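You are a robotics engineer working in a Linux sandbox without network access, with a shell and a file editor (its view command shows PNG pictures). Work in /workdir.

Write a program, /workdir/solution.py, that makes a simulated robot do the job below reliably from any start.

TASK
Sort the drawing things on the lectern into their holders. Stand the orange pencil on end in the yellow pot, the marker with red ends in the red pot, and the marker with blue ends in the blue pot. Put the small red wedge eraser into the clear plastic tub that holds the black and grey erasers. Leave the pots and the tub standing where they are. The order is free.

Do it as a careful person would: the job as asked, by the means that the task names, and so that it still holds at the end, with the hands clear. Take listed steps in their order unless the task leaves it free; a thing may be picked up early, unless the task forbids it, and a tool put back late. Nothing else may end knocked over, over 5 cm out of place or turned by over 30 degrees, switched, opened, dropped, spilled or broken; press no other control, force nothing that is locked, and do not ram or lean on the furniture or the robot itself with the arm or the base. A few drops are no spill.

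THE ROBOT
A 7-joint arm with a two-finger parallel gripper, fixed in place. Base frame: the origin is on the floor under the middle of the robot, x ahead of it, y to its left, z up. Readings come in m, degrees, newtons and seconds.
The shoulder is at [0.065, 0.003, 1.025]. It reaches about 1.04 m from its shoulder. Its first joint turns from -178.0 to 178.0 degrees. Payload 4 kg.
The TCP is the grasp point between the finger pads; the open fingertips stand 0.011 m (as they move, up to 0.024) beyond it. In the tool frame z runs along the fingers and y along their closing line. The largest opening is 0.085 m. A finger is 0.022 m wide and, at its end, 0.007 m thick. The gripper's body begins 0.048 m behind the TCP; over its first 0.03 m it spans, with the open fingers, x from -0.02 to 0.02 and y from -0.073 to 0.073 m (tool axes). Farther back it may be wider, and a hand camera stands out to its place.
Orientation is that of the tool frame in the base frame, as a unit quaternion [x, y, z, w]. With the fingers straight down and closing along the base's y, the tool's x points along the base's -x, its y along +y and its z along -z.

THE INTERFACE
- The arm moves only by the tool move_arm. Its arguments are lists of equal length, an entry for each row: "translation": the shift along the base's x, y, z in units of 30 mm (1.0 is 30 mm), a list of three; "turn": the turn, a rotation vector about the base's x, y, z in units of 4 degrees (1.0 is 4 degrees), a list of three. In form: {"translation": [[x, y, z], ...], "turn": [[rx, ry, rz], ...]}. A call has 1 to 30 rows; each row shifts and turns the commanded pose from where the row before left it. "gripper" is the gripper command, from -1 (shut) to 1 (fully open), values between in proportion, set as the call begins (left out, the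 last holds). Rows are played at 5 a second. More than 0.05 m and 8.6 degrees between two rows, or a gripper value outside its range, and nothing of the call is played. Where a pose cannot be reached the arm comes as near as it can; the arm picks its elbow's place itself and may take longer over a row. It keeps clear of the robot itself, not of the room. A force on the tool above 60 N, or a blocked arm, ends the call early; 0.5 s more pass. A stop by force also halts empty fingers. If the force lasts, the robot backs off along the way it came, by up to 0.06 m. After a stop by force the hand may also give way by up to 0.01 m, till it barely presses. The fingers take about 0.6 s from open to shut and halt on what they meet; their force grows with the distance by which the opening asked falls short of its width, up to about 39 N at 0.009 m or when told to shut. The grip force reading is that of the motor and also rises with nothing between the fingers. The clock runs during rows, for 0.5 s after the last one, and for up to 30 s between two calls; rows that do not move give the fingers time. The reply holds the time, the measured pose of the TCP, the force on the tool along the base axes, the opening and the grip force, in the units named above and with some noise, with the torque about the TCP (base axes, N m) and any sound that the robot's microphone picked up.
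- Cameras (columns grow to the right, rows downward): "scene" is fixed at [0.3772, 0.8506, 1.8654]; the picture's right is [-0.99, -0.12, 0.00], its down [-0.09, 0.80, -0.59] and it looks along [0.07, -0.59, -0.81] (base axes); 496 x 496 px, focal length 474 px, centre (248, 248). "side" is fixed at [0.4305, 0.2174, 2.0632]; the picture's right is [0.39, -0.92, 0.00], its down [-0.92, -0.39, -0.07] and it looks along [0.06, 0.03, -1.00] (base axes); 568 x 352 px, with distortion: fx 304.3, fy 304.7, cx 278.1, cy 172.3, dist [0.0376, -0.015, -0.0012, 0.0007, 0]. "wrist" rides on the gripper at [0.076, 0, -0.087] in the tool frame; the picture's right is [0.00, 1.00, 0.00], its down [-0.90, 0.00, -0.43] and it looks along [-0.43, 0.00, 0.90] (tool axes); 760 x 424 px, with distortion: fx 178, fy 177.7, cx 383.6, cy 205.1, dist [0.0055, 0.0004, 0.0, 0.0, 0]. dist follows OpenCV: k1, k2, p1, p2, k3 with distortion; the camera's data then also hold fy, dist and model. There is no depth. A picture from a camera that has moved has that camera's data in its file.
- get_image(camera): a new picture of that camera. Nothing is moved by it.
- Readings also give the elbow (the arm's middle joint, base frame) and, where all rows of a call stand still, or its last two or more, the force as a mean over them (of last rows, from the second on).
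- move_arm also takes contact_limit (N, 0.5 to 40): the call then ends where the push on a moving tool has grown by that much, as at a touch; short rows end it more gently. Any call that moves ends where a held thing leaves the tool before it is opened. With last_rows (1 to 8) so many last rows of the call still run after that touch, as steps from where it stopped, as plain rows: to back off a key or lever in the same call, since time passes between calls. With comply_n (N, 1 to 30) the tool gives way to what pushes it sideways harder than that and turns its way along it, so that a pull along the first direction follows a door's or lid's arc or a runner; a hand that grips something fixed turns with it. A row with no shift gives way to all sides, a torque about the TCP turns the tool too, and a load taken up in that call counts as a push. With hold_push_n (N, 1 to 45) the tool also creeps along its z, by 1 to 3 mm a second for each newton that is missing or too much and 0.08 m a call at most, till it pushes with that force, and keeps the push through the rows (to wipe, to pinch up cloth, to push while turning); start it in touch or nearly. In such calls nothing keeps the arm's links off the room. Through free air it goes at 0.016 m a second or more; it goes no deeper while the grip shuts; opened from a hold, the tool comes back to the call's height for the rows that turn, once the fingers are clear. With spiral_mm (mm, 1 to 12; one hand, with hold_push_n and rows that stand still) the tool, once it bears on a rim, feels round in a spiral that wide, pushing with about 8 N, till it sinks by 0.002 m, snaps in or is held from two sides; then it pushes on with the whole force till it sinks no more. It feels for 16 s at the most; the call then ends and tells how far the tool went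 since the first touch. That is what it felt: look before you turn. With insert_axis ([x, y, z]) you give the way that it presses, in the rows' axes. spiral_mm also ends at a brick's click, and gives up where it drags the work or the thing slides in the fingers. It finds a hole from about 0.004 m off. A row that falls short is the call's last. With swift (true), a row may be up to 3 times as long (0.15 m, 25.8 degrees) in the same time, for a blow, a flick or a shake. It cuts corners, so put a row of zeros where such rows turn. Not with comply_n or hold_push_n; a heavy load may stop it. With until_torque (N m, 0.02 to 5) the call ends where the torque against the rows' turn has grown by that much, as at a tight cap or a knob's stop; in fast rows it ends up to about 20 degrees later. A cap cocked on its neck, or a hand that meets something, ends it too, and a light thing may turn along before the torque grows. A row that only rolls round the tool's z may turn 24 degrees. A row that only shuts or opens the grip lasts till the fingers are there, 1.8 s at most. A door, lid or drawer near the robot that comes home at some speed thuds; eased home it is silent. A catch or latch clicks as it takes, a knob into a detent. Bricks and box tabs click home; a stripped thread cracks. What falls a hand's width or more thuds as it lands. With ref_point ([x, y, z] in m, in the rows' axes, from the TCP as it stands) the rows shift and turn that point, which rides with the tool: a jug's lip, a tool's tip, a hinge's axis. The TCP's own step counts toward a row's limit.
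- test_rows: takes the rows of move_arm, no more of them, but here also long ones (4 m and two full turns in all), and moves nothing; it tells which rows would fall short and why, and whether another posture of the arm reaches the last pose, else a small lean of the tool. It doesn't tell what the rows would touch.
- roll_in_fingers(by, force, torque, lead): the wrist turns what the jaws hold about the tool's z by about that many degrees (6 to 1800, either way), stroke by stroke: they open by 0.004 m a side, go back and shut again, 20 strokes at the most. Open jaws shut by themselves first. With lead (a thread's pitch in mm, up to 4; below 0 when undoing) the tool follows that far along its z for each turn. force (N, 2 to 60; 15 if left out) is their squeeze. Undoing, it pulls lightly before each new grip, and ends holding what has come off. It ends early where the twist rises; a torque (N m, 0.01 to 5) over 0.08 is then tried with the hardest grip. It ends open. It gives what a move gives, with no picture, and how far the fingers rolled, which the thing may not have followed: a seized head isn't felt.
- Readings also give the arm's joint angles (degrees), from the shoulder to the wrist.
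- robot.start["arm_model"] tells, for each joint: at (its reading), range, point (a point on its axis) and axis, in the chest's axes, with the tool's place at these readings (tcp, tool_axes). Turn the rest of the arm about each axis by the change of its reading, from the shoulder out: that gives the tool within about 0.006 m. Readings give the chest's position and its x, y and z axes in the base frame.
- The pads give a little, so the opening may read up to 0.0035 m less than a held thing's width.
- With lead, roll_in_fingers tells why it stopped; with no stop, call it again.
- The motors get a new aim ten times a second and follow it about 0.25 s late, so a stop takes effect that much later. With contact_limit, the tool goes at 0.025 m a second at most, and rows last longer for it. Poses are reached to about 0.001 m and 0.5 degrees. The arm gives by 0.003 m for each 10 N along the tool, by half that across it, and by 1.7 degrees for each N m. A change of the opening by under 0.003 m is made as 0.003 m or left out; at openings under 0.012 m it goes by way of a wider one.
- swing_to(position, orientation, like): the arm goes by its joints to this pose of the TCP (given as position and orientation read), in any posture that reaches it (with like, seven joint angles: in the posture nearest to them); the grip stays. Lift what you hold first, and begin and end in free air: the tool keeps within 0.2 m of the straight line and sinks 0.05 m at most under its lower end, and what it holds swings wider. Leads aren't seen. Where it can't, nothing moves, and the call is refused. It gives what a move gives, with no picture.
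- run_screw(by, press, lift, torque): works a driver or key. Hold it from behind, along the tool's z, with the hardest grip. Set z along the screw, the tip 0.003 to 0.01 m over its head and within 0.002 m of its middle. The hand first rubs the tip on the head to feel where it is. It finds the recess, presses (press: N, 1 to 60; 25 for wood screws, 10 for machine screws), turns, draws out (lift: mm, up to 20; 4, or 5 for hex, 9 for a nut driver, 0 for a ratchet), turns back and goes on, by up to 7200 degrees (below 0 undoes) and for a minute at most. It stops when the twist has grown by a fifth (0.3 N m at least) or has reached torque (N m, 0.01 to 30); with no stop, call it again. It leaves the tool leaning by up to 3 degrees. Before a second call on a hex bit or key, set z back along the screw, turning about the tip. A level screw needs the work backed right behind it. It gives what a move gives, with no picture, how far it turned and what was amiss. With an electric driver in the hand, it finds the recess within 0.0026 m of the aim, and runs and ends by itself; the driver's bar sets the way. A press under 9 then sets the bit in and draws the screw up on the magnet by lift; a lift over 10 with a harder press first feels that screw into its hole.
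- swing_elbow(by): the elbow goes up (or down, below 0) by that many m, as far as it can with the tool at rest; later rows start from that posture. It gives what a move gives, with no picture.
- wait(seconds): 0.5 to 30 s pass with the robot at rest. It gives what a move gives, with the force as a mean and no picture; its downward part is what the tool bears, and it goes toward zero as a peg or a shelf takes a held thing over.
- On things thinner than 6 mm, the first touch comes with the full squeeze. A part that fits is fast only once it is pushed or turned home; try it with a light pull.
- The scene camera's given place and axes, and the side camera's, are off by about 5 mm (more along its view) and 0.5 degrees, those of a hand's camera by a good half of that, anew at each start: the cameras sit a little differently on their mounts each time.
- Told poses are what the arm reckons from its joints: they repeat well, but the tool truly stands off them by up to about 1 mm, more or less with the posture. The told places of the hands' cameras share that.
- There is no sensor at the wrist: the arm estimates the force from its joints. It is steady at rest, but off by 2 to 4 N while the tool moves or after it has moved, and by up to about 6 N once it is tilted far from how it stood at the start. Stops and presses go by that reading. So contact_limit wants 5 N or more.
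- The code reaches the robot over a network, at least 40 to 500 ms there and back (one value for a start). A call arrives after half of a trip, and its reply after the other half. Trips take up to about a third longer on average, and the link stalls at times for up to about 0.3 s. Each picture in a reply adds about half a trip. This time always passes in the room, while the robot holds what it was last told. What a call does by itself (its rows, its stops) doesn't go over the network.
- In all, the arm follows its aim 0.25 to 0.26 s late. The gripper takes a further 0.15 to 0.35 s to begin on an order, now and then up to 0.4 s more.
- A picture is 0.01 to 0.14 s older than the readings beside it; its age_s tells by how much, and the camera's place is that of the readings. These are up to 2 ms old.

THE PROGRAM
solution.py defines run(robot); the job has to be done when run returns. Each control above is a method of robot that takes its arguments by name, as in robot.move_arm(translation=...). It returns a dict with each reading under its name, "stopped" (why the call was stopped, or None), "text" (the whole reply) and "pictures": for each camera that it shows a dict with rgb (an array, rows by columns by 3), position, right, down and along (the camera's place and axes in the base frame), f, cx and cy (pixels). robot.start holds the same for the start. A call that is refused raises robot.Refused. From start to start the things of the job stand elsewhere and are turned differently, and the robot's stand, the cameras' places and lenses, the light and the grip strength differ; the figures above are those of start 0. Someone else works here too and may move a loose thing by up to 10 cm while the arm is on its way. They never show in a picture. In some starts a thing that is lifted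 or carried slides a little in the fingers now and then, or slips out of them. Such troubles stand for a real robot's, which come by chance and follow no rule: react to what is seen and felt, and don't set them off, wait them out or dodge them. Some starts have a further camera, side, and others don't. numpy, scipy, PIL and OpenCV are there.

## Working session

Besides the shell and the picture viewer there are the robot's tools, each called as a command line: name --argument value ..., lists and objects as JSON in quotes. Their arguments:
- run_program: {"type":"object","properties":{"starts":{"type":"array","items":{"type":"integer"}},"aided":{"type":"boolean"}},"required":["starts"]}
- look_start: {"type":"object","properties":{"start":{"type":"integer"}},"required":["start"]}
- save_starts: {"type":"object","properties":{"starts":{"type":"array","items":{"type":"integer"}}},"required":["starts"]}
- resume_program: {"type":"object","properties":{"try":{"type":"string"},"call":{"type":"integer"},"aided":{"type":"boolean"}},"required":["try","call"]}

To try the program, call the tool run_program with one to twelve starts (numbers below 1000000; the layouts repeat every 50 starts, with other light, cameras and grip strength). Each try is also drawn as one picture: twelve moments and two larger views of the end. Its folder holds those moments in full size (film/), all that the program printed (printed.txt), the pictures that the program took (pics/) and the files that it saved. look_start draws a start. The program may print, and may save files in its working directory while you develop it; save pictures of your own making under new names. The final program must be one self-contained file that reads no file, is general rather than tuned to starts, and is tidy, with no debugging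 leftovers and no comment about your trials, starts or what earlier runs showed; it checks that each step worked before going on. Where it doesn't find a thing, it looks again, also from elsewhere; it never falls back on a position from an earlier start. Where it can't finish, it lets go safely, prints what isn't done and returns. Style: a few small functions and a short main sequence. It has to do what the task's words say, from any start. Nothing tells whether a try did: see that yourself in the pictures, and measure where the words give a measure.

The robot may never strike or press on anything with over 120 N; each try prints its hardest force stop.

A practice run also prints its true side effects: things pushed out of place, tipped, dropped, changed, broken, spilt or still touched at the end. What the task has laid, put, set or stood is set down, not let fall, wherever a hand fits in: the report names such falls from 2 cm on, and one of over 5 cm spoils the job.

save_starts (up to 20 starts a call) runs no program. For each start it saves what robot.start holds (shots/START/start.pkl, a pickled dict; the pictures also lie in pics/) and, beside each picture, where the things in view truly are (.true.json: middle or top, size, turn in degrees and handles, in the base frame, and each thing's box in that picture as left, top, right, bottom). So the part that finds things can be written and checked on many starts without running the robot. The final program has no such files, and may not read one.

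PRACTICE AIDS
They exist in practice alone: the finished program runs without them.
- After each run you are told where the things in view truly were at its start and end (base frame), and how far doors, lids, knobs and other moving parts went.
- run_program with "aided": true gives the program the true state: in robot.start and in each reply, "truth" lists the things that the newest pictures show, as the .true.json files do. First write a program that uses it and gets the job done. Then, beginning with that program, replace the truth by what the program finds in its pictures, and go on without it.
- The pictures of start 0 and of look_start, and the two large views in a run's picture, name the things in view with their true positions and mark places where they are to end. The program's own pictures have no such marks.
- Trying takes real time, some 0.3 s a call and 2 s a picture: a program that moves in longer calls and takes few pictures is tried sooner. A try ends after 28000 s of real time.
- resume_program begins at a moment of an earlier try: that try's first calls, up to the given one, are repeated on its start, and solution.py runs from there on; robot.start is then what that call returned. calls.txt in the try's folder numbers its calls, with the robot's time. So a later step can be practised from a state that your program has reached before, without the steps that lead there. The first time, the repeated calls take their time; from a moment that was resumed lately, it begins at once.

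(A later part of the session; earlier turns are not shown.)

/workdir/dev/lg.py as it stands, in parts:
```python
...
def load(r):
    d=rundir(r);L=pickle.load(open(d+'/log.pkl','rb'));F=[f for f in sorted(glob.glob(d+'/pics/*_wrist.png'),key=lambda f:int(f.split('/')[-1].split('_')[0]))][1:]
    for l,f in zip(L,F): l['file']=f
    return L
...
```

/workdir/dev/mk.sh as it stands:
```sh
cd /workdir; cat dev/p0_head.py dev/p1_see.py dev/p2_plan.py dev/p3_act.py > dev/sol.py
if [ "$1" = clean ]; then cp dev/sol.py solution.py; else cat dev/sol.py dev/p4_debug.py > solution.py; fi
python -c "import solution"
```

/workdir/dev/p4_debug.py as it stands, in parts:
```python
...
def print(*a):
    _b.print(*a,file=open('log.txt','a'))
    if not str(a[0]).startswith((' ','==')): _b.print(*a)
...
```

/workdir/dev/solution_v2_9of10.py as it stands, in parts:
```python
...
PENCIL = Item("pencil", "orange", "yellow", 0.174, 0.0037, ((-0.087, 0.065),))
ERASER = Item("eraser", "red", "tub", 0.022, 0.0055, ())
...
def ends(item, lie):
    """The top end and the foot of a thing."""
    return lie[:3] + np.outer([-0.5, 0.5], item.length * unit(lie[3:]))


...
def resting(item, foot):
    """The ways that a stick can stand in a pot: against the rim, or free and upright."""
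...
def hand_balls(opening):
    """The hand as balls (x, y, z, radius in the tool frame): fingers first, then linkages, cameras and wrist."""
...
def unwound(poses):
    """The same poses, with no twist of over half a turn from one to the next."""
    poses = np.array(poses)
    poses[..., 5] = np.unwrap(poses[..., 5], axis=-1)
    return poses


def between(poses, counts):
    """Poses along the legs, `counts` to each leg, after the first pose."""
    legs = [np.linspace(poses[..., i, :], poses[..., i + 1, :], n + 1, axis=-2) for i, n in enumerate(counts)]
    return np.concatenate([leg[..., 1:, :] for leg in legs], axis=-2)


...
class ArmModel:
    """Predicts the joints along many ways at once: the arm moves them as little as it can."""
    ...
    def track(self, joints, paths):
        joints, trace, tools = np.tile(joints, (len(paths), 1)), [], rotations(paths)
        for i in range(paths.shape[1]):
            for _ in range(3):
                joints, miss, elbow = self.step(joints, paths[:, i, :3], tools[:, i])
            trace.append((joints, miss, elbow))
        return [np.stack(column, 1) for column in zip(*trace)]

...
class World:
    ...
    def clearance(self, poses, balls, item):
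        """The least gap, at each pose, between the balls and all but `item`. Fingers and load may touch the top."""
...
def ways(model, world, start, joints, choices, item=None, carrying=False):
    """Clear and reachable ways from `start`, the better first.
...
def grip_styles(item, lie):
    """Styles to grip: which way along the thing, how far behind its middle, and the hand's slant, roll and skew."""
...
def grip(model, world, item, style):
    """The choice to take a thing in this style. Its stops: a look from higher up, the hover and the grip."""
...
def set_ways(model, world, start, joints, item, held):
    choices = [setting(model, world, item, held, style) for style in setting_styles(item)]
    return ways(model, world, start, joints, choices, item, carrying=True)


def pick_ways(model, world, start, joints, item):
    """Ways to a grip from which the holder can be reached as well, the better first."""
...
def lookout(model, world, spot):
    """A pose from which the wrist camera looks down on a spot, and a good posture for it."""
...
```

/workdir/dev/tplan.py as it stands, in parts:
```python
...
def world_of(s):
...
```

```bash
cd /workdir && cat dev/p3_act.py; cat dev/p4_debug.py; cat dev/tall.py
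```

```text
# ---------------------------------------------------------------- the arm

class Setback(Exception):
    """A step didn't work."""


class Arm:
    def __init__(self, robot):
        self.robot, self.state, self.model = robot, robot.start, ArmModel(robot.start)

    @property
    def pose(self):
        return as_pose(self.state["position"], Rotation.from_quat(self.state["orientation"]).as_matrix())

    @property
    def joints(self):
        return np.radians(self.state["joint angles"])

    def shot(self, picture):
        return Shot(picture, [to_base(self.pose, box) for box in hand_shape(self.state["opening"])])

    def look(self):
        return self.shot(self.robot.get_image(camera="wrist")["pictures"]["wrist"])

    def rows(self, path):
        path = np.vstack([self.pose, path])
        tools = rotations(path)
        turns = Rotation.from_matrix(tools[1:] @ np.swapaxes(tools[:-1], 1, 2)).as_rotvec(degrees=True)
        return {"translation": (np.diff(path[:, :3], axis=0) / 0.03).tolist(), "turn": (turns / 4).tolist()}

    def can_follow(self, way):
        path = between(way.poses, CROSSING + [2] * (len(way.poses) - 4))
        return not self.robot.test_rows(**self.rows(path)).get("would fall short")

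    def move(self, poses, step=0.03, **options):
        """Go through the poses. Returns why the arm stopped early, or None."""
        poses = np.vstack([unwound([poses[0], self.pose])[1], poses])
        legs = np.diff(poses, axis=0)
        counts = np.maximum(norm(legs[:, :3], axis=1) / step, (norm(legs[:, 3:5], axis=1) + abs(legs[:, 5])) / 0.12)
        path = between(poses, np.int32(counts) + 1)
        for first in range(0, len(path), 30):
            self.state = self.robot.move_arm(**self.rows(path[first:first + 30]), **options)
            if self.state["stopped"]:
                return self.state["stopped"]
        return "a pose was out of reach" if norm(self.pose[:3] - path[-1, :3]) > 0.01 else None

    def go(self, poses, step=0.03, **options):
        why = self.move(poses, step, **options)
        if why:
            raise Setback(why)

    def feel_down(self, pose, beyond):
        """Go slowly to the pose and on downwards, till something bears. Returns how far above the pose that was."""
        near = shifted(pose, 0.012 * unit(self.pose[:3] - pose[:3]))
        if not self.move([near], 0.005, contact_limit=8):
            self.move([pose, shifted(pose, -beyond * UP)], 0.002, contact_limit=6)
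        return self.pose[2] - pose[2]

    def swing(self, pose, joints):
        orientation, like = Rotation.from_matrix(rotations(pose)).as_quat().tolist(), np.degrees(joints).tolist()
        self.state = self.robot.swing_to(position=pose[:3].tolist(), orientation=orientation, like=like)

    def fingers(self, opening):
        self.state = self.robot.move_arm(translation=[[0, 0, 0]], turn=[[0, 0, 0]], gripper=opening / 0.042 - 1)

    def holds(self, item):
        width = 0.02 if item is ERASER else 2 * item.radius
        return 0.4 * width < self.state["opening"] < width + 0.005


# ---------------------------------------------------------------- keeping track

def worth_taking(shot, new, old):
    """Whether a sighting is to replace what is known.

    A far and flat view only tells of a clear shift, and a jump counts only if the old place is in view too.
    """
    if new is None:
        return False
    sight = shot.origin - new[:3]
    blur = sight @ sight / max(sight[2], 1e-3)
    shift = 0.1 if old is None else norm(new[:3] - old[:3])
    return (blur < 0.8 or (blur < 2 and shift > 0.03)) and (shift < 0.13 or shot.at(shot.free, old[:3]))


def same_way_round(item, lie, old):
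    """Of the lies that look the same, the one nearest to the old one."""
    turns = (0, 120, 240) if item is ERASER else (0, 180) if abs(lie[5]) < 0.15 else (0,)
    alike = [np.r_[lie[:3], turned(lie[3:], UP, turn)] for turn in turns]
    return lie if old is None else max(alike, key=lambda other: other[3:] @ old[3:])


def find_holders(shot, world):
    feet = {colour: find_pot(shot, colour, world.table) for colour in POTS}
    feet["tub"] = find_tub(shot, world.table, world.feet.get("tub"))
    feet = {name: foot for name, foot in feet.items() if worth_taking(shot, foot, world.feet.get(name))}
    world.feet.update(feet)
    shot.bare = shot.free & ~shot.cover([pot_shape(world.feet[c])[0] for c in POTS if c in world.feet], 2)
    return set(feet)


def find_put_away(shot, world, item):
    foot = world.feet[item.holder]
    if item is ERASER:
        floor = shot.cover([circle(foot, TUB.foot_radius + 0.005)])
        return find_eraser(shot, shot.bare & floor, world.table + TUB.floor)
    return find_standing(item, shot, foot, world.lies.get(item))


def find_loose(shot, world, item):
    if item is ERASER:
        caps = [body(RED_MARKER, world.lies[RED_MARKER])] if RED_MARKER in world.lies else []
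        return find_eraser(shot, shot.bare & ~shot.cover(caps, 3), world.table)
    if item is PENCIL:
        return find_pencil(shot, world.table, world.feet["tub"]) if "tub" in world.feet else None
    return find_marker(item, shot, shot.bare, world.table)


def update(shot, world, items):
    """Bring the holders and these things up to date from a picture. Returns what was seen well."""
    seen = find_holders(shot, world)
    for item in sorted(items, key=lambda item: item is ERASER):
        last = world.lies.get(item)
        lie = find_put_away(shot, world, item) if item in world.brought and item.holder in seen else None
        if lie is not None:
            world.done.add(item)
        elif item not in world.done:
            lie = find_loose(shot, world, item)
        if worth_taking(shot, lie, last):
            world.lies[item] = same_way_round(item, lie, last)
            seen.add(item)
    return seen


def observe(arm, world, items=ITEMS):
    return update(arm.look(), world, items)


def set_out(arm, found):
    """Follow the first of these ways that the arm can manage, up to its first stop. Returns its choice."""
    way = next(filter(arm.can_follow, islice(found, 8)), None)
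    if way is None:
        raise Setback("there is no clear way")
    arm.go(way.poses[1:4])
    return way.choice


def go_to_lookout(arm, world, spot, item=None, held=None):
    pose, posture = lookout(arm.model, world, spot)
    choice = Choice(0, [pose], arm.state["opening"], held, None)
    try:
        set_out(arm, ways(arm.model, world, arm.pose, arm.joints, [choice], item, carrying=item is not None))
    except Setback:
        arm.move([arm.model.drawn_in(shifted(arm.pose, max(pose[2] - arm.pose[2], 0) * UP))], contact_limit=10)
    if abs(arm.joints - posture).max() > 0.5 or norm(arm.pose[:3] - pose[:3]) > 0.02:
        arm.swing(pose, posture)


def spots_round(model, world):
    """Spots near and far, to both sides of the top's middle, that together cover the arm's reach."""
    x, y, _ = world.middle - model.shoulder
    fan = ((0.25, 0.6), (-0.25, 0.6), (0.3, 0.8), (0, 0.4), (-0.3, 0.8), (0.7, 0.75), (-0.6, 0.5), (0.6, 0.45))
    return [model.shoulder + far * heading(np.arctan2(y, x) + turn) for turn, far in fan]


def search(arm, world, wanted, item=None, held=None):
    """Look where things last were, then all round, till the wanted ones have been seen. Returns those that haven't."""
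    known = {key: place[:3] for key, place in {**world.feet, **world.lies}.items() if key in wanted}
    spots = [(None, np.mean(list(known.values()), axis=0))] if len(known) > 1 else []
    for key, spot in spots + list(known.items()) + [(None, spot) for spot in spots_round(arm.model, world)]:
        if wanted and (key is None or key in wanted):
            with suppress(arm.robot.Refused):
                go_to_lookout(arm, world, spot, item, held)
            wanted = wanted - observe(arm, world, [] if item else ITEMS)
    return wanted


def survey(arm):
    """Find the top from the pots: roughly in the first pictures, then exactly from two lookouts."""
    shots = [arm.shot(p) if name == "wrist" else Shot(p) for name, p in arm.robot.start["pictures"].items()]
    feet = [foot for shot in shots for foot in gauge_pots(shot).values()]
    world, shots = World(np.median(feet, axis=0) if feet else arm.pose[:3] - 0.28 * UP), []
    arm.fingers(0.03)
    for spot in spots_round(arm.model, world):
        with suppress(arm.robot.Refused):
            arm.swing(*lookout(arm.model, world, spot))
        shots.append(arm.look())
        middle = find_table(shots)
        if middle is not None:
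            world = World(middle)
            seen = set().union(*(update(shot, world, ITEMS) for shot in shots))
            search(arm, world, {*HOLDERS, *ITEMS} - seen)
            return world
    return None


# ---------------------------------------------------------------- the job

def still_good(arm, world, item, planned, choice, balls):
    """Whether a choice that was corrected after a look is near the planned one, clear and in reach."""
    rest = between(unwound([arm.pose, *choice.stops[1:]]), [3, 4])
    change = choice.stops[2] - planned.stops[2]
    return (norm(change[:3]) < 0.03 and norm(change[3:5]) < 0.3 and np.isfinite(choice.cost)
            and world.clearance(rest, balls, item).min() > 0 and arm.model.spare_reach(rest[-1]) > 0.002)


def hover_over(arm, world, item):
    """Bring the open hand just above a thing, looking again on the way. Returns the choice of grip."""
    for _ in range(4):
        choice = set_out(arm, pick_ways(arm.model, world, arm.pose, arm.joints, item))
        arm.fingers(choice.opening)
        for hovering in (False, True):
            if item not in observe(arm, world) or item in world.done:
                world.tried[item, choice.style] += 1
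                raise Setback("it isn't seen from close by")
            planned, choice = choice, grip(arm.model, world, item, choice.style)
            if not still_good(arm, world, item, planned, choice, hand_balls(choice.opening)):
                break
            arm.go([choice.stops[1]])
            if hovering:
                return choice
    raise Setback("it keeps moving")


def take(arm, world, item):
    """Grip a thing and lift it. A grip on the top begins with a touch, which also tells the top's height."""
    choice = hover_over(arm, world, item)
    _, hover, pose = choice.stops
    on_top = to_base(pose, fingertips(choice.opening))[:, 2].min() < world.table + 0.003
    # Wide open fingers are shorter, and reach farther down as they shut.
    growth = 0.12 * max(choice.opening - 0.04, 0) * on_top
    short = arm.feel_down(pose, 0.012 if on_top else 0) + growth
    if short < (0.009 if on_top else 0.004):
        arm.move([shifted(arm.pose, (0.002 * on_top + growth) * UP)])
        arm.fingers(0)
    if arm.holds(item):
        world.table += short + 0.0015 if on_top and short > -0.011 else 0
        arm.move([hover], 0.01)
    if not arm.holds(item):
        world.tried[item, choice.style] += 1
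        arm.fingers(choice.opening)
        arm.move([hover], 0.01)
        raise Setback("the grip didn't hold")
    del world.lies[item]
    world.brought.discard(item)
    return choice


def carry(arm, world, item, held):
    """Bring the held thing above its holder, after a look at both. Returns the choice of setting it down."""
    for _ in range(4):
        planned = set_out(arm, set_ways(arm.model, world, arm.pose, arm.joints, item, held))
        if not arm.holds(item):
            raise Setback("it slipped out")
        shot = arm.look()
        seen = update(shot, world, [])
        held = held if item is ERASER else find_held(item, shot, arm.pose, held)
        if item.holder not in seen and search(arm, world, {item.holder}, item, held):
            raise Setback("its holder isn't seen")
        choice = setting(arm.model, world, item, held, planned.style)
        if still_good(arm, world, item, planned, choice, loaded(choice.opening, item, held)):
            arm.go([choice.stops[1]])
            return choice
    raise Setback("its holder keeps moving")


def let_go(arm, world, item, choice):
    arm.fingers(choice.opening)
    world.lies[item] = np.r_[to_base(arm.pose, choice.held[None, :3])[0], rotations(arm.pose) @ choice.held[3:]]


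def set_down(arm, world, item, choice):
    """Lower the held thing till its holder's floor bears it, let go, draw back and look at it."""
    look, above, down = choice.stops
    inside = arm.feel_down(down, 0.035) < (0.016 if item is ERASER else 0.03)
    arm.move([shifted(arm.pose, 0.001 * UP)])
    if inside and item is ERASER:
        inside = "tub" not in observe(arm, world, []) or norm((arm.pose[:3] - world.feet["tub"])[:2]) < 0.04
    elif inside:
        in_front = [to_base(arm.pose, body(item, choice.held))]
        inside = stands_there(arm.look(), item.holder, world.feet[item.holder], in_front)
    if not inside:
        world.tried[item, choice.style] += 1
        arm.go([above], 0.015)
        raise Setback("it didn't get to its holder's floor")
    let_go(arm, world, item, choice)
    world.brought.add(item)
    world.done.add(item)
    arm.go([above, look], 0.015)
    if item not in observe(arm, world, [item]):
        world.done -= search(arm, world, {item})


def put_back(arm, world, item, choice):
    """Lay a thing that is still held down where it was taken, or else on what is right below the hand."""
    _, hover, pose = choice.stops
    back = ways(arm.model, world, arm.pose, arm.joints, [choice._replace(stops=[hover])], item, carrying=True)
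    try:
        set_out(arm, back)
    except (Setback, arm.robot.Refused):
        hover, pose = arm.pose, shifted(arm.pose, (pose[2] - arm.pose[2]) * UP)
    arm.feel_down(pose, 0.005)
    let_go(arm, world, item, choice)
    arm.go([hover], 0.01)


def put_away(arm, world, item):
    if search(arm, world, {item, item.holder}):
        raise Setback("it or its holder isn't found")
    if item in world.done:
        return
    choice = take(arm, world, item)
    for _ in range(3):
        try:
            return set_down(arm, world, item, carry(arm, world, item, choice.held))
        except (Setback, arm.robot.Refused) as why:
            print(f"{item.name}: {why}")
            if not arm.holds(item):
                if norm((arm.pose[:3] - world.feet[item.holder])[:2]) < 0.1:
                    world.brought.add(item)
                return
    put_back(arm, world, item, choice)


def run(robot):
    arm = Arm(robot)
    world = survey(arm)
    if world is None:
        print("Nothing is done: the pots weren't found.")
        return
    for _ in range(2):
        for item, _ in product(ITEMS, range(3)):
            try:
                if item not in world.done:
                    put_away(arm, world, item)
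            except (Setback, robot.Refused) as why:
                print(f"{item.name}: {why}")
        unseen = search(arm, world, set(ITEMS))
        world.done -= unseen
        if world.done == set(ITEMS):
            print("All four things are in their holders.")
            return
    print("Not done:", ", ".join(item.name for item in ITEMS if item not in world.done))


# ---- debugging
import pickle as _pk, time as _tm
np.set_printoptions(precision=4, suppress=True, linewidth=200)
_LOG=[]; _T={}
import builtins as _b
def print(*a):
    _b.print(*a,file=open('log.txt','a'))
    if not str(a[0]).startswith((' ','==')): _b.print(*a)
def _truth(r):
    if r.get('truth'): _T['t']=r['truth']
def _err(name,x,dz=0):
    c=[np.array(t['centre'])-x[:3]-[0,0,dz] for t in _T.get('t',[]) if t['name']==name]
    return np.round(min(c,key=norm)*1000).astype(int) if c else np.round(x[:3],3)
_NAME={'pencil':'drawing pencil','eraser':'wedge eraser','red marker':'sketch marker','blue marker':'sketch marker'}
def _look(self):
    r=self.robot.get_image(camera='wrist'); _truth(r); p=r['pictures']['wrist']
    _LOG.append(dict(picture={k:v for k,v in p.items() if k!='rgb'},pose=self.pose,opening=self.state['opening'],truth=r.get('truth')))
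    _pk.dump(_LOG,open('log.pkl','wb'))
    return self.shot(p)
Arm.look=_look
_observe=update
def update(shots,world,items):
    seen=_observe(shots,world,items)
    _LOG[-1].update(feet=dict(world.feet),lies={k.name:v for k,v in world.lies.items()},table=world.table,items=[i.name for i in items]); _pk.dump(_LOG,open('log.pkl','wb'))
    print(f'  pic{len(_LOG)-1} z{world.table:.4f}',*[f'{n[:3]}{_err("plastic tub" if n=="tub" else "brush pot",world.feet[n],.034 if n=="tub" else .05)}' for n in HOLDERS if n in seen],
          *[f'{i.name[:3].upper()}{"*" if i in world.done else ""}{_err(_NAME[i.name],world.lies[i])}' for i in ITEMS if i in seen])
    return seen
_find_held=find_held
def find_held(item,shot,pose,held):
    h=_find_held(item,shot,pose,held); _LOG[-1].update(held=held,item=item.name)
    print('  held',held,'->',h if h is not held else 'SAME','err',_err(_NAME[item.name],to_base(pose,h[None,:3])[0]))
    return h
def _wrap(name):
    f=getattr(Arm,name)
    def g(self,*a,**k):
        r=f(self,*a,**k); s=self.state
        if name=='move' and not r and 'contact_limit' not in k: return r
        if name=='can_follow':
            print('  way',r,f'{a[0].cost:.2f}',a[0].choice.style) if a[0].choice.style or not r else None
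        else: print(' ',name,r[:40] if isinstance(r,str) else r and round(r,4),f't{s["t"]:.0f}',s['position'],s['ft_force'],s['opening'],s['joint angles'])
        return r
    setattr(Arm,name,g)
for _n in('move','feel_down','swing','fingers','can_follow'): _wrap(_n)
_put_away=put_away
def put_away(arm,world,item):
    print('==',item.name); return _put_away(arm,world,item)
_stands=stands_there
def stands_there(shot,colour,foot,hidden):
    e=shot.cover(pot_shape(foot))&shot.free&~shot.cover(hidden,4); print(f'  pic{len(_LOG)-1} stands',e.sum(),shot.coloured(colour)[e].mean()); return _stands(shot,colour,foot,hidden)
exec(open('dev/tplan.py').read().split('def trial')[0])
from multiprocessing import Pool
def one(s):
    m=ArmModel(pickle.load(open(f'shots/{s}/start.pkl','rb')));w=world_of(s);out=[]
    if len(w.feet)<4 or len(w.lies)<4: return f'{s}:incomplete'
    for it in ITEMS:
        t0=time.time();W=pick_ways(m,w,*lookout(m,w,w.lies[it][:3]),it)
        out.append(f'{W[0].choice.style[4]}' if W else 'FAIL')
        if it is ERASER: del w.lies[it]
        else: R=resting(it,w.feet[it.holder]);w.lies[it]=R[np.argmin(R[:,3:5]@unit(w.feet[it.holder][:2]))]
        w.done.add(it)
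    return f'{s}:'+','.join(out)
if __name__=='__main__': print(*Pool(2).map(one,list(range(30))+[35],1))
```

save_starts --starts '[30,31,32,33,34,36,37,38,39,40,41,42,43,44,45,46,47,48,49]'

```text
shots/30: start.pkl, pics/000_scene.true.json, pics/000_wrist.true.json, pics/000_side.true.json
shots/31: start.pkl, pics/000_scene.true.json, pics/000_wrist.true.json, pics/000_side.true.json
shots/32: start.pkl, pics/000_scene.true.json, pics/000_wrist.true.json, pics/000_side.true.json
shots/33: start.pkl, pics/000_scene.true.json, pics/000_wrist.true.json, pics/000_side.true.json
shots/34: start.pkl, pics/000_scene.true.json, pics/000_wrist.true.json, pics/000_side.true.json
shots/36: start.pkl, pics/000_scene.true.json, pics/000_wrist.true.json, pics/000_side.true.json
shots/37: start.pkl, pics/000_scene.true.json, pics/000_wrist.true.json, pics/000_side.true.json
shots/38: start.pkl, pics/000_scene.true.json, pics/000_wrist.true.json, pics/000_side.true.json
shots/39: start.pkl, pics/000_scene.true.json, pics/000_wrist.true.json, pics/000_side.true.json
shots/40: start.pkl, pics/000_scene.true.json, pics/000_wrist.true.json, pics/000_side.true.json
shots/41: start.pkl, pics/000_scene.true.json, pics/000_wrist.true.json, pics/000_side.true.json
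shots/42: start.pkl, pics/000_scene.true.json, pics/000_wrist.true.json, pics/000_side.true.json
shots/43: start.pkl, pics/000_scene.true.json, pics/000_wrist.true.json, pics/000_side.true.json
shots/44: start.pkl, pics/000_scene.true.json, pics/000_wrist.true.json, pics/000_side.true.json
shots/45: start.pkl, pics/000_scene.true.json, pics/000_wrist.true.json, pics/000_side.true.json
shots/46: start.pkl, pics/000_scene.true.json, pics/000_wrist.true.json, pics/000_side.true.json
shots/47: start.pkl, pics/000_scene.true.json, pics/000_wrist.true.json, pics/000_side.true.json
shots/48: start.pkl, pics/000_scene.true.json, pics/000_wrist.true.json, pics/000_side.true.json
shots/49: start.pkl, pics/000_scene.true.json, pics/000_wrist.true.json, pics/000_side.true.json
```

```bash
cd /workdir && cat dev/tplan.py; ls shots | tr '\n' ' '; sed -n 1,200p runs/020_start49/calls.txt | cut -c1-110 | sed -n 40,85p
```

```text
import pickle,json,glob,time,sys,numpy as np
sys.path.insert(0,'dev')
from sol import *
def truth(s):
    th={}
    for f in glob.glob(f'shots/{s}/pics/*.true.json'):
        for t in json.load(open(f))['things']:
            if 'size' in t: th[(t['name'],tuple(t['centre']))]=t
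    return list(th.values())
def world_of(s):
    T=truth(s);w=World(np.array([0,0,.945]))
    az=lambda t:np.arctan2(t['centre'][1],t['centre'][0]-.06)
    for n,t in zip(('yellow','red','blue'),sorted([t for t in T if t['name']=='brush pot'],key=lambda t:t['centre'][1])): w.feet[n]=np.r_[t['centre'][:2],.945]
    for t in T:
        if t['name']=='plastic tub': w.feet['tub']=np.r_[t['centre'][:2],.945]
        if t['name']=='drawing pencil': w.lies[PENCIL]=np.r_[t['centre'],heading(np.radians(t['yaw']))*np.cos(.436)-UP*np.sin(.436)]
        if t['name']=='wedge eraser' and t['centre'][2]<.952: w.lies[ERASER]=np.r_[t['centre'],heading(np.radians(t['yaw']))]
    for it,t in zip((RED_MARKER,BLUE_MARKER),sorted([t for t in T if t['name']=='sketch marker'],key=lambda t:t['centre'][1])): w.lies[it]=np.r_[t['centre'],heading(np.radians(t['yaw']))]
    w.middle=np.median([w.feet[c] for c in POTS],axis=0)
    return w
def home(m,w): return lookout(m,w,w.middle)
def trial(m,w,it):
    p,q=home(m,w);t0=time.time()
    W=pick_ways(m,w,p,q,it)
    if not W: return f'|{it.name[:3]} FAIL {time.time()-t0:.1f}s                              '
    way=W[0];held=way.choice.held
    q2=m.track(way.joints,way.poses[None,-2:-1])[0][0,-1]
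    o=next(set_ways(m,w,way.poses[-2],q2,it,held))
    d=rotations(way.poses[-1])@held[3:]; sk=np.degrees(np.arccos(min(1,abs(d@w.lies[it][3:]))))
    s=f'|{it.name[:3]} c{way.cost:.1f}+{o.cost:.1f} b{np.degrees(np.arccos(held[5])):3.0f} r{np.degrees(np.arcsin(rotations(way.poses[-1])[2,1])):3.0f} k{sk:2.0f} g{w.clearance(way.poses[-1],hand_balls(way.choice.opening),it)*1000:2.0f} t{np.degrees(norm(o.poses[-1,3:5])):2.0f} g{w.clearance(o.poses[-1],loaded(o.choice,it),it)*1000:2.0f} {time.time()-t0:.0f}s'
    if it is ERASER: del w.lies[it]
    else: w.lies[it]=resting(it,w.feet[it.holder],unit(-(rotations(o.poses[-1])@held[3:])*[1,1,0]),.015)
    return s
if __name__=='__main__':
  for s in range(int(sys.argv[1]),30,2):
    d=pickle.load(open(f'shots/{s}/start.pkl','rb'));m=ArmModel(d);w=world_of(s);out=f'{s:2d}'
    for it in ITEMS:
        out+=trial(m,w,it); w.done.add(it)
    print(out,flush=True)
0 1 10 11 12 13 14 15 16 17 18 19 2 20 21 22 23 24 25 26 27 28 29 3 30 31 32 33 34 35 36 37 38 39 4 40 41 42 43 44 45 46 47 48 49 5 6 7 8 9 40 64.4 s move_arm
41 70.0 s move_arm
42 70.8 s move_arm
43 70.9 s get_image
44 72.4 s move_arm
45 76.2 s move_arm
46 76.4 s get_image
47 76.9 s test_rows
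48 83.1 s move_arm
49 83.2 s get_image
50 84.3 s test_rows
51 90.2 s move_arm
52 91.7 s move_arm
53 91.8 s get_image
54 93.5 s move_arm
55 93.6 s get_image
56 94.3 s test_rows
57 101.0 s move_arm
58 101.1 s get_image
59 101.9 s test_rows
60 103.1 s move_arm
61 103.2 s get_image
62 104.1 s test_rows
63 106.5 s move_arm
64 106.6 s get_image
65 108.3 s test_rows
66 113.1 s move_arm
67 114.5 s move_arm
68 114.6 s get_image
69 116.3 s move_arm
70 116.4 s get_image
71 117.7 s move_arm
72 120.3 s move_arm
73 123.6 s move_arm
74 124.4 s move_arm
75 125.8 s move_arm
76 127.8 s move_arm
77 128.2 s test_rows
78 132.6 s move_arm
79 132.7 s get_image
80 134.4 s move_arm
81 139.8 s move_arm
82 142.7 s move_arm
83 143.5 s move_arm
84 143.6 s get_image
85 144.9 s move_arm
```

```bash
cd /workdir && cat > dev/t49.py <<'E'
exec(open('dev/tplan.py').read().split('def trial')[0])
np.set_printoptions(precision=3,suppress=True,linewidth=200)
s=49
m=ArmModel(pickle.load(open(f'shots/{s}/start.pkl','rb')));w=world_of(s)
print({k:v[:2] for k,v in w.feet.items()},{k.name:v for k,v in w.lies.items()})
def diag(w,it):
    ch=[grip(m,w,it,st) for st in grip_styles(it,w.lies[it])]
    stops=unwound([c.stops for c in ch]); balls=np.array([hand_balls(c.opening) for c in ch])
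    g=w.clearance(between(np.hstack([stops[:,:1],stops]),[1,3,3]),balls[:,None],it)
    o=np.argsort(-g.min(1))[:6]
    for i in o: print('  ',ch[i].style,np.round(g[i]*1000),round(ch[i].cost,2))
    p,q=lookout(m,w,w.lies[it][:3])
    W=list(islice(ways(m,w,p,q,ch,it),30)); print(' ways',len(W))
    P=pick_ways(m,w,p,q,it); print(' pick',[(round(x.cost,1),x.choice.style) for x in P])
print('eraser first'); diag(w,ERASER)
w.done.add(PENCIL)
R=resting(PENCIL,w.feet['yellow']); w.lies[PENCIL]=R[np.argmin(norm(R[:,:3]-[0.398,0.087,1.021],axis=1))]; print(w.lies[PENCIL],ends(PENCIL,w.lies[PENCIL]))
print('after pencil'); diag(w,ERASER)
E
OMP_NUM_THREADS=1 python dev/t49.py
```

```text
{'yellow': array([0.383, 0.09 ]), 'red': array([0.5 , 0.29]), 'blue': array([0.455, 0.636]), 'tub': array([0.66 , 0.045])} {'pencil': array([ 0.66 ,  0.031,  0.987,  0.   ,  0.906, -0.422]), 'eraser': array([ 0.486,  0.084,  0.95 , -0.914, -0.407,  0.   ]), 'red marker': array([ 0.363,  0.256,  0.952,  0.588, -0.809,  0.   ]), 'blue marker': array([ 0.401,  0.728,  0.952,  0.966, -0.259,  0.   ])}
eraser first
   (0, 0.0, 70, 0, 0) [63. 55. 53. 53. 48. 40. 36.] 0.4
   (300, 0.0, 70, 0, -20) [55. 45. 42. 42. 38. 34. 32.] 1.4
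   (180, 0.0, 105, 0, 20) [55. 45. 43. 42. 38. 34. 31.] 1.3
   (0, 0.0, 70, 0, 20) [56. 47. 44. 45. 42. 36. 31.] 1.4
   (300, 0.0, 70, 0, 0) [61. 53. 50. 51. 48. 44. 28.] 0.4
   (120, 0.0, 105, 0, -20) [53. 43. 41. 38. 34. 29. 27.] 1.3
 ways 30
 pick []
[ 0.4    0.087  1.023 -0.565  0.03  -0.825] [[0.449 0.085 1.094]
 [0.351 0.09  0.951]]
after pencil
   (60, 0.0, 70, 0, -20) [ 5.  9. 11. 14. 16. 10.  5.] 2.54
   (240, 0.0, 60, 0, 20) [ 4. 13. 16. 23. 23. 11.  2.] 7.01
   (240, 0.0, 70, 0, 20) [ 2.  3.  6.  8. 10. 13. 10.] 1.4
   (0, 0.0, 80, 0, 20) [ 9.  9. 11. 12. 13.  4.  0.] 10.22
   (60, 0.0, 60, 0, -20) [ 8. 18. 21. 28. 24.  9.  0.] 11.59
   (60, 0.0, 60, 0, 0) [-0.  6.  9. 14. 13. 12.  4.] 0.6
 ways 0
 pick []
```

View /workdir/runs/020_start49/pics/053_wrist.png

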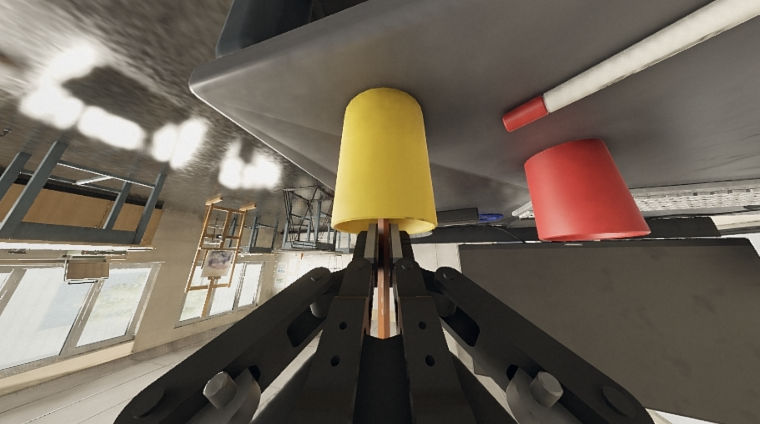

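```bash
cd /workdir && cat > dev/t49b.py <<'E'
exec(open('dev/tplan.py').read().split('def trial')[0])
np.set_printoptions(precision=3,suppress=True,linewidth=200)
s=int(sys.argv[1])
m=ArmModel(pickle.load(open(f'shots/{s}/start.pkl','rb')));w=world_of(s)
it=PENCIL
p,q=lookout(m,w,w.lies[it][:3])
P=pick_ways(m,w,p,q,it)
for way in P[:3]:
    print(round(way.cost,2),way.choice.style)
    q2=m.track(way.joints,way.poses[None,-2:-1])[0][0,-1]
    for o in islice(set_ways(m,w,way.poses[-2],q2,it,way.choice.held),12): print('    ',round(o.cost,2),round(o.choice.cost,2),o.choice.style)
E
OMP_NUM_THREADS=1 python dev/t49b.py 49
python - <<'E'
import json,numpy as np
for n in ('046','053','057'):
    d=json.load(open(f'/workdir/runs/020_start49/pics/{n}_wrist.json')); print(n,{k:np.round(d[k],3).tolist() for k in ('position','right','down','along')})
E
```

```text
0.85 (0, 0.025, 55, 0, 0)
     2.24 0.37 (330, (-7, -7))
     2.44 0.36 (60, (-7, -7))
     2.47 0.47 (75, (-7, -7))
     2.54 0.3 (345, (-7, -7))
     2.73 0.66 (90, (-7, -7))
     7.05 0.31 (45, (-7, -7))
     7.07 0.18 (255, (7, 7))
     7.11 0.24 (135, (7, 7))
     7.34 0.74 (300, (-7, -7))
     2.75 0.85 (330, (-30, -7))
     3.21 0.65 (105, (7, 7))
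     3.26 0.81 (90, (7, 7))
1.17 (0, 0.035, 65, 0, 0)
     2.1 0.84 (330, (-7, -7))
     2.39 0.83 (60, (-7, -7))
     2.57 0.65 (105, (7, 7))
     6.29 0.37 (270, (7, 7))
     6.45 0.45 (120, (7, 7))
     6.79 0.66 (285, (7, 7))
     2.35 0.81 (90, (7, 7))
     2.35 0.94 (75, (-7, -7))
     2.48 0.94 (75, (7, 7))
     2.68 1.06 (300, (7, 7))
     2.7 1.12 (60, (7, 7))
     3.02 1.32 (330, (-30, -7))
0.68 (0, 0.025, 65, 0, 0)
     3.22 0.84 (330, (-7, -7))
     3.4 0.65 (105, (7, 7))
     3.52 0.83 (60, (-7, -7))
     7.24 0.37 (270, (7, 7))
     7.4 0.45 (120, (7, 7))
     7.74 0.66 (285, (7, 7))
     3.3 0.81 (90, (7, 7))
     3.43 0.94 (75, (-7, -7))
     3.43 0.94 (75, (7, 7))
     3.6 1.06 (300, (7, 7))
     3.7 1.12 (60, (7, 7))
     3.73 1.32 (330, (-30, -7))
046 {'position': [0.256, 0.052, 1.276], 'right': [0.257, 0.966, -0.0], 'down': [0.566, -0.15, 0.811], 'along': [0.783, -0.208, -0.586]}
053 {'position': [0.246, 0.126, 1.069], 'right': [0.258, 0.966, -0.002], 'down': [0.279, -0.073, 0.958], 'along': [0.925, -0.247, -0.289]}
057 {'position': [0.256, 0.051, 1.272], 'right': [0.256, 0.967, 0.0], 'down': [0.569, -0.151, 0.809], 'along': [0.782, -0.207, -0.588]}
```

View /workdir/runs/020_start49/pics/057_wrist.png

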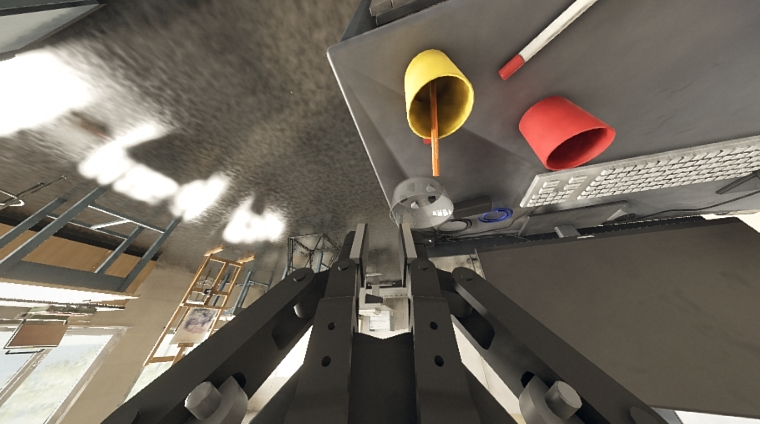

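```bash
cd /workdir && sed -n 1,42p runs/020_start49/calls.txt | tr '\n' ';' ; sh dev/mk.sh && echo built
```

```text
1 1.4 s move_arm;2 9.0 s swing_to;3 9.1 s get_image;4 11.5 s swing_to;5 11.6 s get_image;6 13.2 s test_rows;7 16.4 s move_arm;8 16.5 s get_image;9 17.1 s test_rows;10 19.7 s move_arm;11 19.8 s get_image;12 20.8 s test_rows;13 24.1 s move_arm;14 24.2 s get_image;15 24.7 s test_rows;16 27.8 s move_arm;17 27.9 s get_image;18 28.5 s test_rows;19 31.3 s move_arm;20 31.5 s get_image;21 33.2 s test_rows;22 37.0 s move_arm;23 37.8 s move_arm;24 37.9 s get_image;25 39.4 s move_arm;26 39.6 s get_image;27 40.9 s move_arm;28 43.5 s move_arm;29 45.5 s move_arm;30 46.3 s move_arm;31 47.7 s move_arm;32 49.7 s move_arm;33 50.1 s test_rows;34 54.3 s move_arm;35 54.4 s get_image;36 55.2 s test_rows;37 57.2 s move_arm;38 57.3 s get_image;39 59.0 s move_arm;40 64.4 s move_arm;41 70.0 s move_arm;42 70.8 s move_arm;built
```

run_program --starts '[49,47]' --aided true

```text
start 49: the program ran to its end; ended at 233 s after 137 calls; force stops 0; side effects: none; picture: runs/022_start49/film.png
truly, at the start (base frame, m): drawing pencil middle [0.66, 0.031, 0.987], turned 90.0 degrees; brush pot middle [0.383, 0.09, 0.995], turned 61.0 degrees; sketch marker middle [0.363, 0.256, 0.952], turned -54.0 degrees; brush pot middle [0.5, 0.29, 0.995], turned -90.0 degrees; sketch marker middle [0.401, 0.728, 0.952], turned -15.0 degrees; brush pot middle [0.455, 0.636, 0.995], turned -168.0 degrees; wedge eraser middle [0.486, 0.084, 0.95], turned -156.0 degrees; plastic tub middle [0.66, 0.045, 0.979], turned -90.0 degrees
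truly, at the end (base frame, m): drawing pencil middle [0.395, 0.083, 1.022], turned 149.0 degrees; brush pot middle [0.381, 0.091, 0.995], turned 61.0 degrees; sketch marker middle [0.501, 0.312, 1.02], turned -86.0 degrees; brush pot middle [0.5, 0.29, 0.995], turned -90.0 degrees; sketch marker middle [0.457, 0.657, 1.021], turned -84.0 degrees; brush pot middle [0.455, 0.636, 0.995], turned -168.0 degrees; wedge eraser middle [0.657, 0.046, 0.954], turned 136.0 degrees; plastic tub middle [0.66, 0.045, 0.979], turned -90.0 degrees; keyboard next key middle [0.688, 0.372, 0.964], slid to -0.0 (shut 0.0, open 0.002); wedge eraser middle [0.636, 0.078, 0.954], turned -144.0 degrees; keyboard plot key middle [0.713, 0.373, 0.964], slid to -0.0 (shut 0.0, open 0.002); keyboard back key middle [0.688, 0.427, 0.964], slid to -0.0 (shut 0.0, open 0.002); wedge eraser middle [0.62, 0.032, 0.954], turned -72.0 degrees; keyboard print key middle [0.713, 0.428, 0.964], slid to -0.0 (shut 0.0, open 0.002); wedge eraser middle [0.684, 0.079, 0.954], turned 144.0 degrees; power adapter middle [0.75, 0.19, 0.961], turned -80.0 degrees
truly, parts that move: keyboard next key slides from 0 (shut) to 2 (open) mm: -0 at the start, -0 to -0 on the way, -0 at the end; keyboard back key slides from 0 (shut) to 2 (open) mm: -0 at the start, -0 to -0 on the way, -0 at the end; keyboard plot key slides from 0 (shut) to 2 (open) mm: -0 at the start, -0 to -0 on the way, -0 at the end; keyboard print key slides from 0 (shut) to 2 (open) mm: -0 at the start, -0 to -0 on the way, -0 at the end; control panel camera button slides from 0 (shut) to 2 (open) mm: -0 at the start, -0 to -0 on the way, -0 at the end; control panel document button slides from 0 (shut) to 2 (open) mm: -0 at the start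, -0 to -0 on the way, -0 at the end; control panel computer button slides from 0 (shut) to 2 (open) mm: -0 at the start, -0 to -0 on the way, -0 at the end
All four things are in their holders.

start 47: the program ran to its end; ended at 254 s after 135 calls; force stops 0; side effects: none; picture: runs/022_start47/film.png
truly, at the start (base frame, m): drawing pencil middle [0.66, 0.081, 0.987], turned 90.0 degrees; brush pot middle [0.441, 0.166, 0.995], turned -42.0 degrees; sketch marker middle [0.341, 0.315, 0.952], turned -86.0 degrees; brush pot middle [0.48, 0.386, 0.995], turned -65.0 degrees; sketch marker middle [0.46, 0.696, 0.952], turned 139.0 degrees; brush pot middle [0.475, 0.561, 0.995], turned -170.0 degrees; wedge eraser middle [0.522, 0.08, 0.95], turned 145.0 degrees; plastic tub middle [0.66, 0.095, 0.979], turned -90.0 degrees
truly, at the end (base frame, m): drawing pencil middle [0.426, 0.17, 1.022], turned -15.0 degrees; brush pot middle [0.441, 0.166, 0.995], turned -41.0 degrees; sketch marker middle [0.471, 0.405, 1.02], turned -62.0 degrees; brush pot middle [0.48, 0.386, 0.995], turned -65.0 degrees; sketch marker middle [0.495, 0.565, 1.02], turned 6.0 degrees; brush pot middle [0.475, 0.561, 0.995], turned -170.0 degrees; wedge eraser middle [0.664, 0.096, 0.954], turned -121.0 degrees; plastic tub middle [0.66, 0.095, 0.979], turned -90.0 degrees; wedge eraser middle [0.621, 0.082, 0.954], turned -72.0 degrees; wedge eraser middle [0.636, 0.129, 0.954], turned -144.0 degrees; wedge eraser middle [0.66, 0.053, 0.954], turned 0.0 degrees; wedge eraser middle [0.685, 0.129, 0.954], turned 144.0 degrees; wedge eraser middle [0.7, 0.082, 0.954], turned 72.0 degrees
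truly, parts that move: keyboard next key slides from 0 (shut) to 2 (open) mm: -0 at the start, -0 to -0 on the way, -0 at the end; keyboard plot key slides from 0 (shut) to 2 (open) mm: -0 at the start, -0 to -0 on the way, -0 at the end; keyboard back key slides from 0 (shut) to 2 (open) mm: -0 at the start, -0 to -0 on the way, -0 at the end; keyboard print key slides from 0 (shut) to 2 (open) mm: -0 at the start, -0 to -0 on the way, -0 at the end; control panel camera button slides from 0 (shut) to 2 (open) mm: -0 at the start, -0 to -0 on the way, -0 at the end; control panel document button slides from 0 (shut) to 2 (open) mm: -0 at the start, -0 to -0 on the way, -0 at the end; control panel computer button slides from 0 (shut) to 2 (open) mm: -0 at the start, -0 to -0 on the way, -0 at the end; monitor screen turns from -15 (shut) to 5 (open) degrees: 0.1 at the start, 0.1 to 0.1 on the way, 0.1 at the end
blue marker: the grip didn't hold
All four things are in their holders.
```

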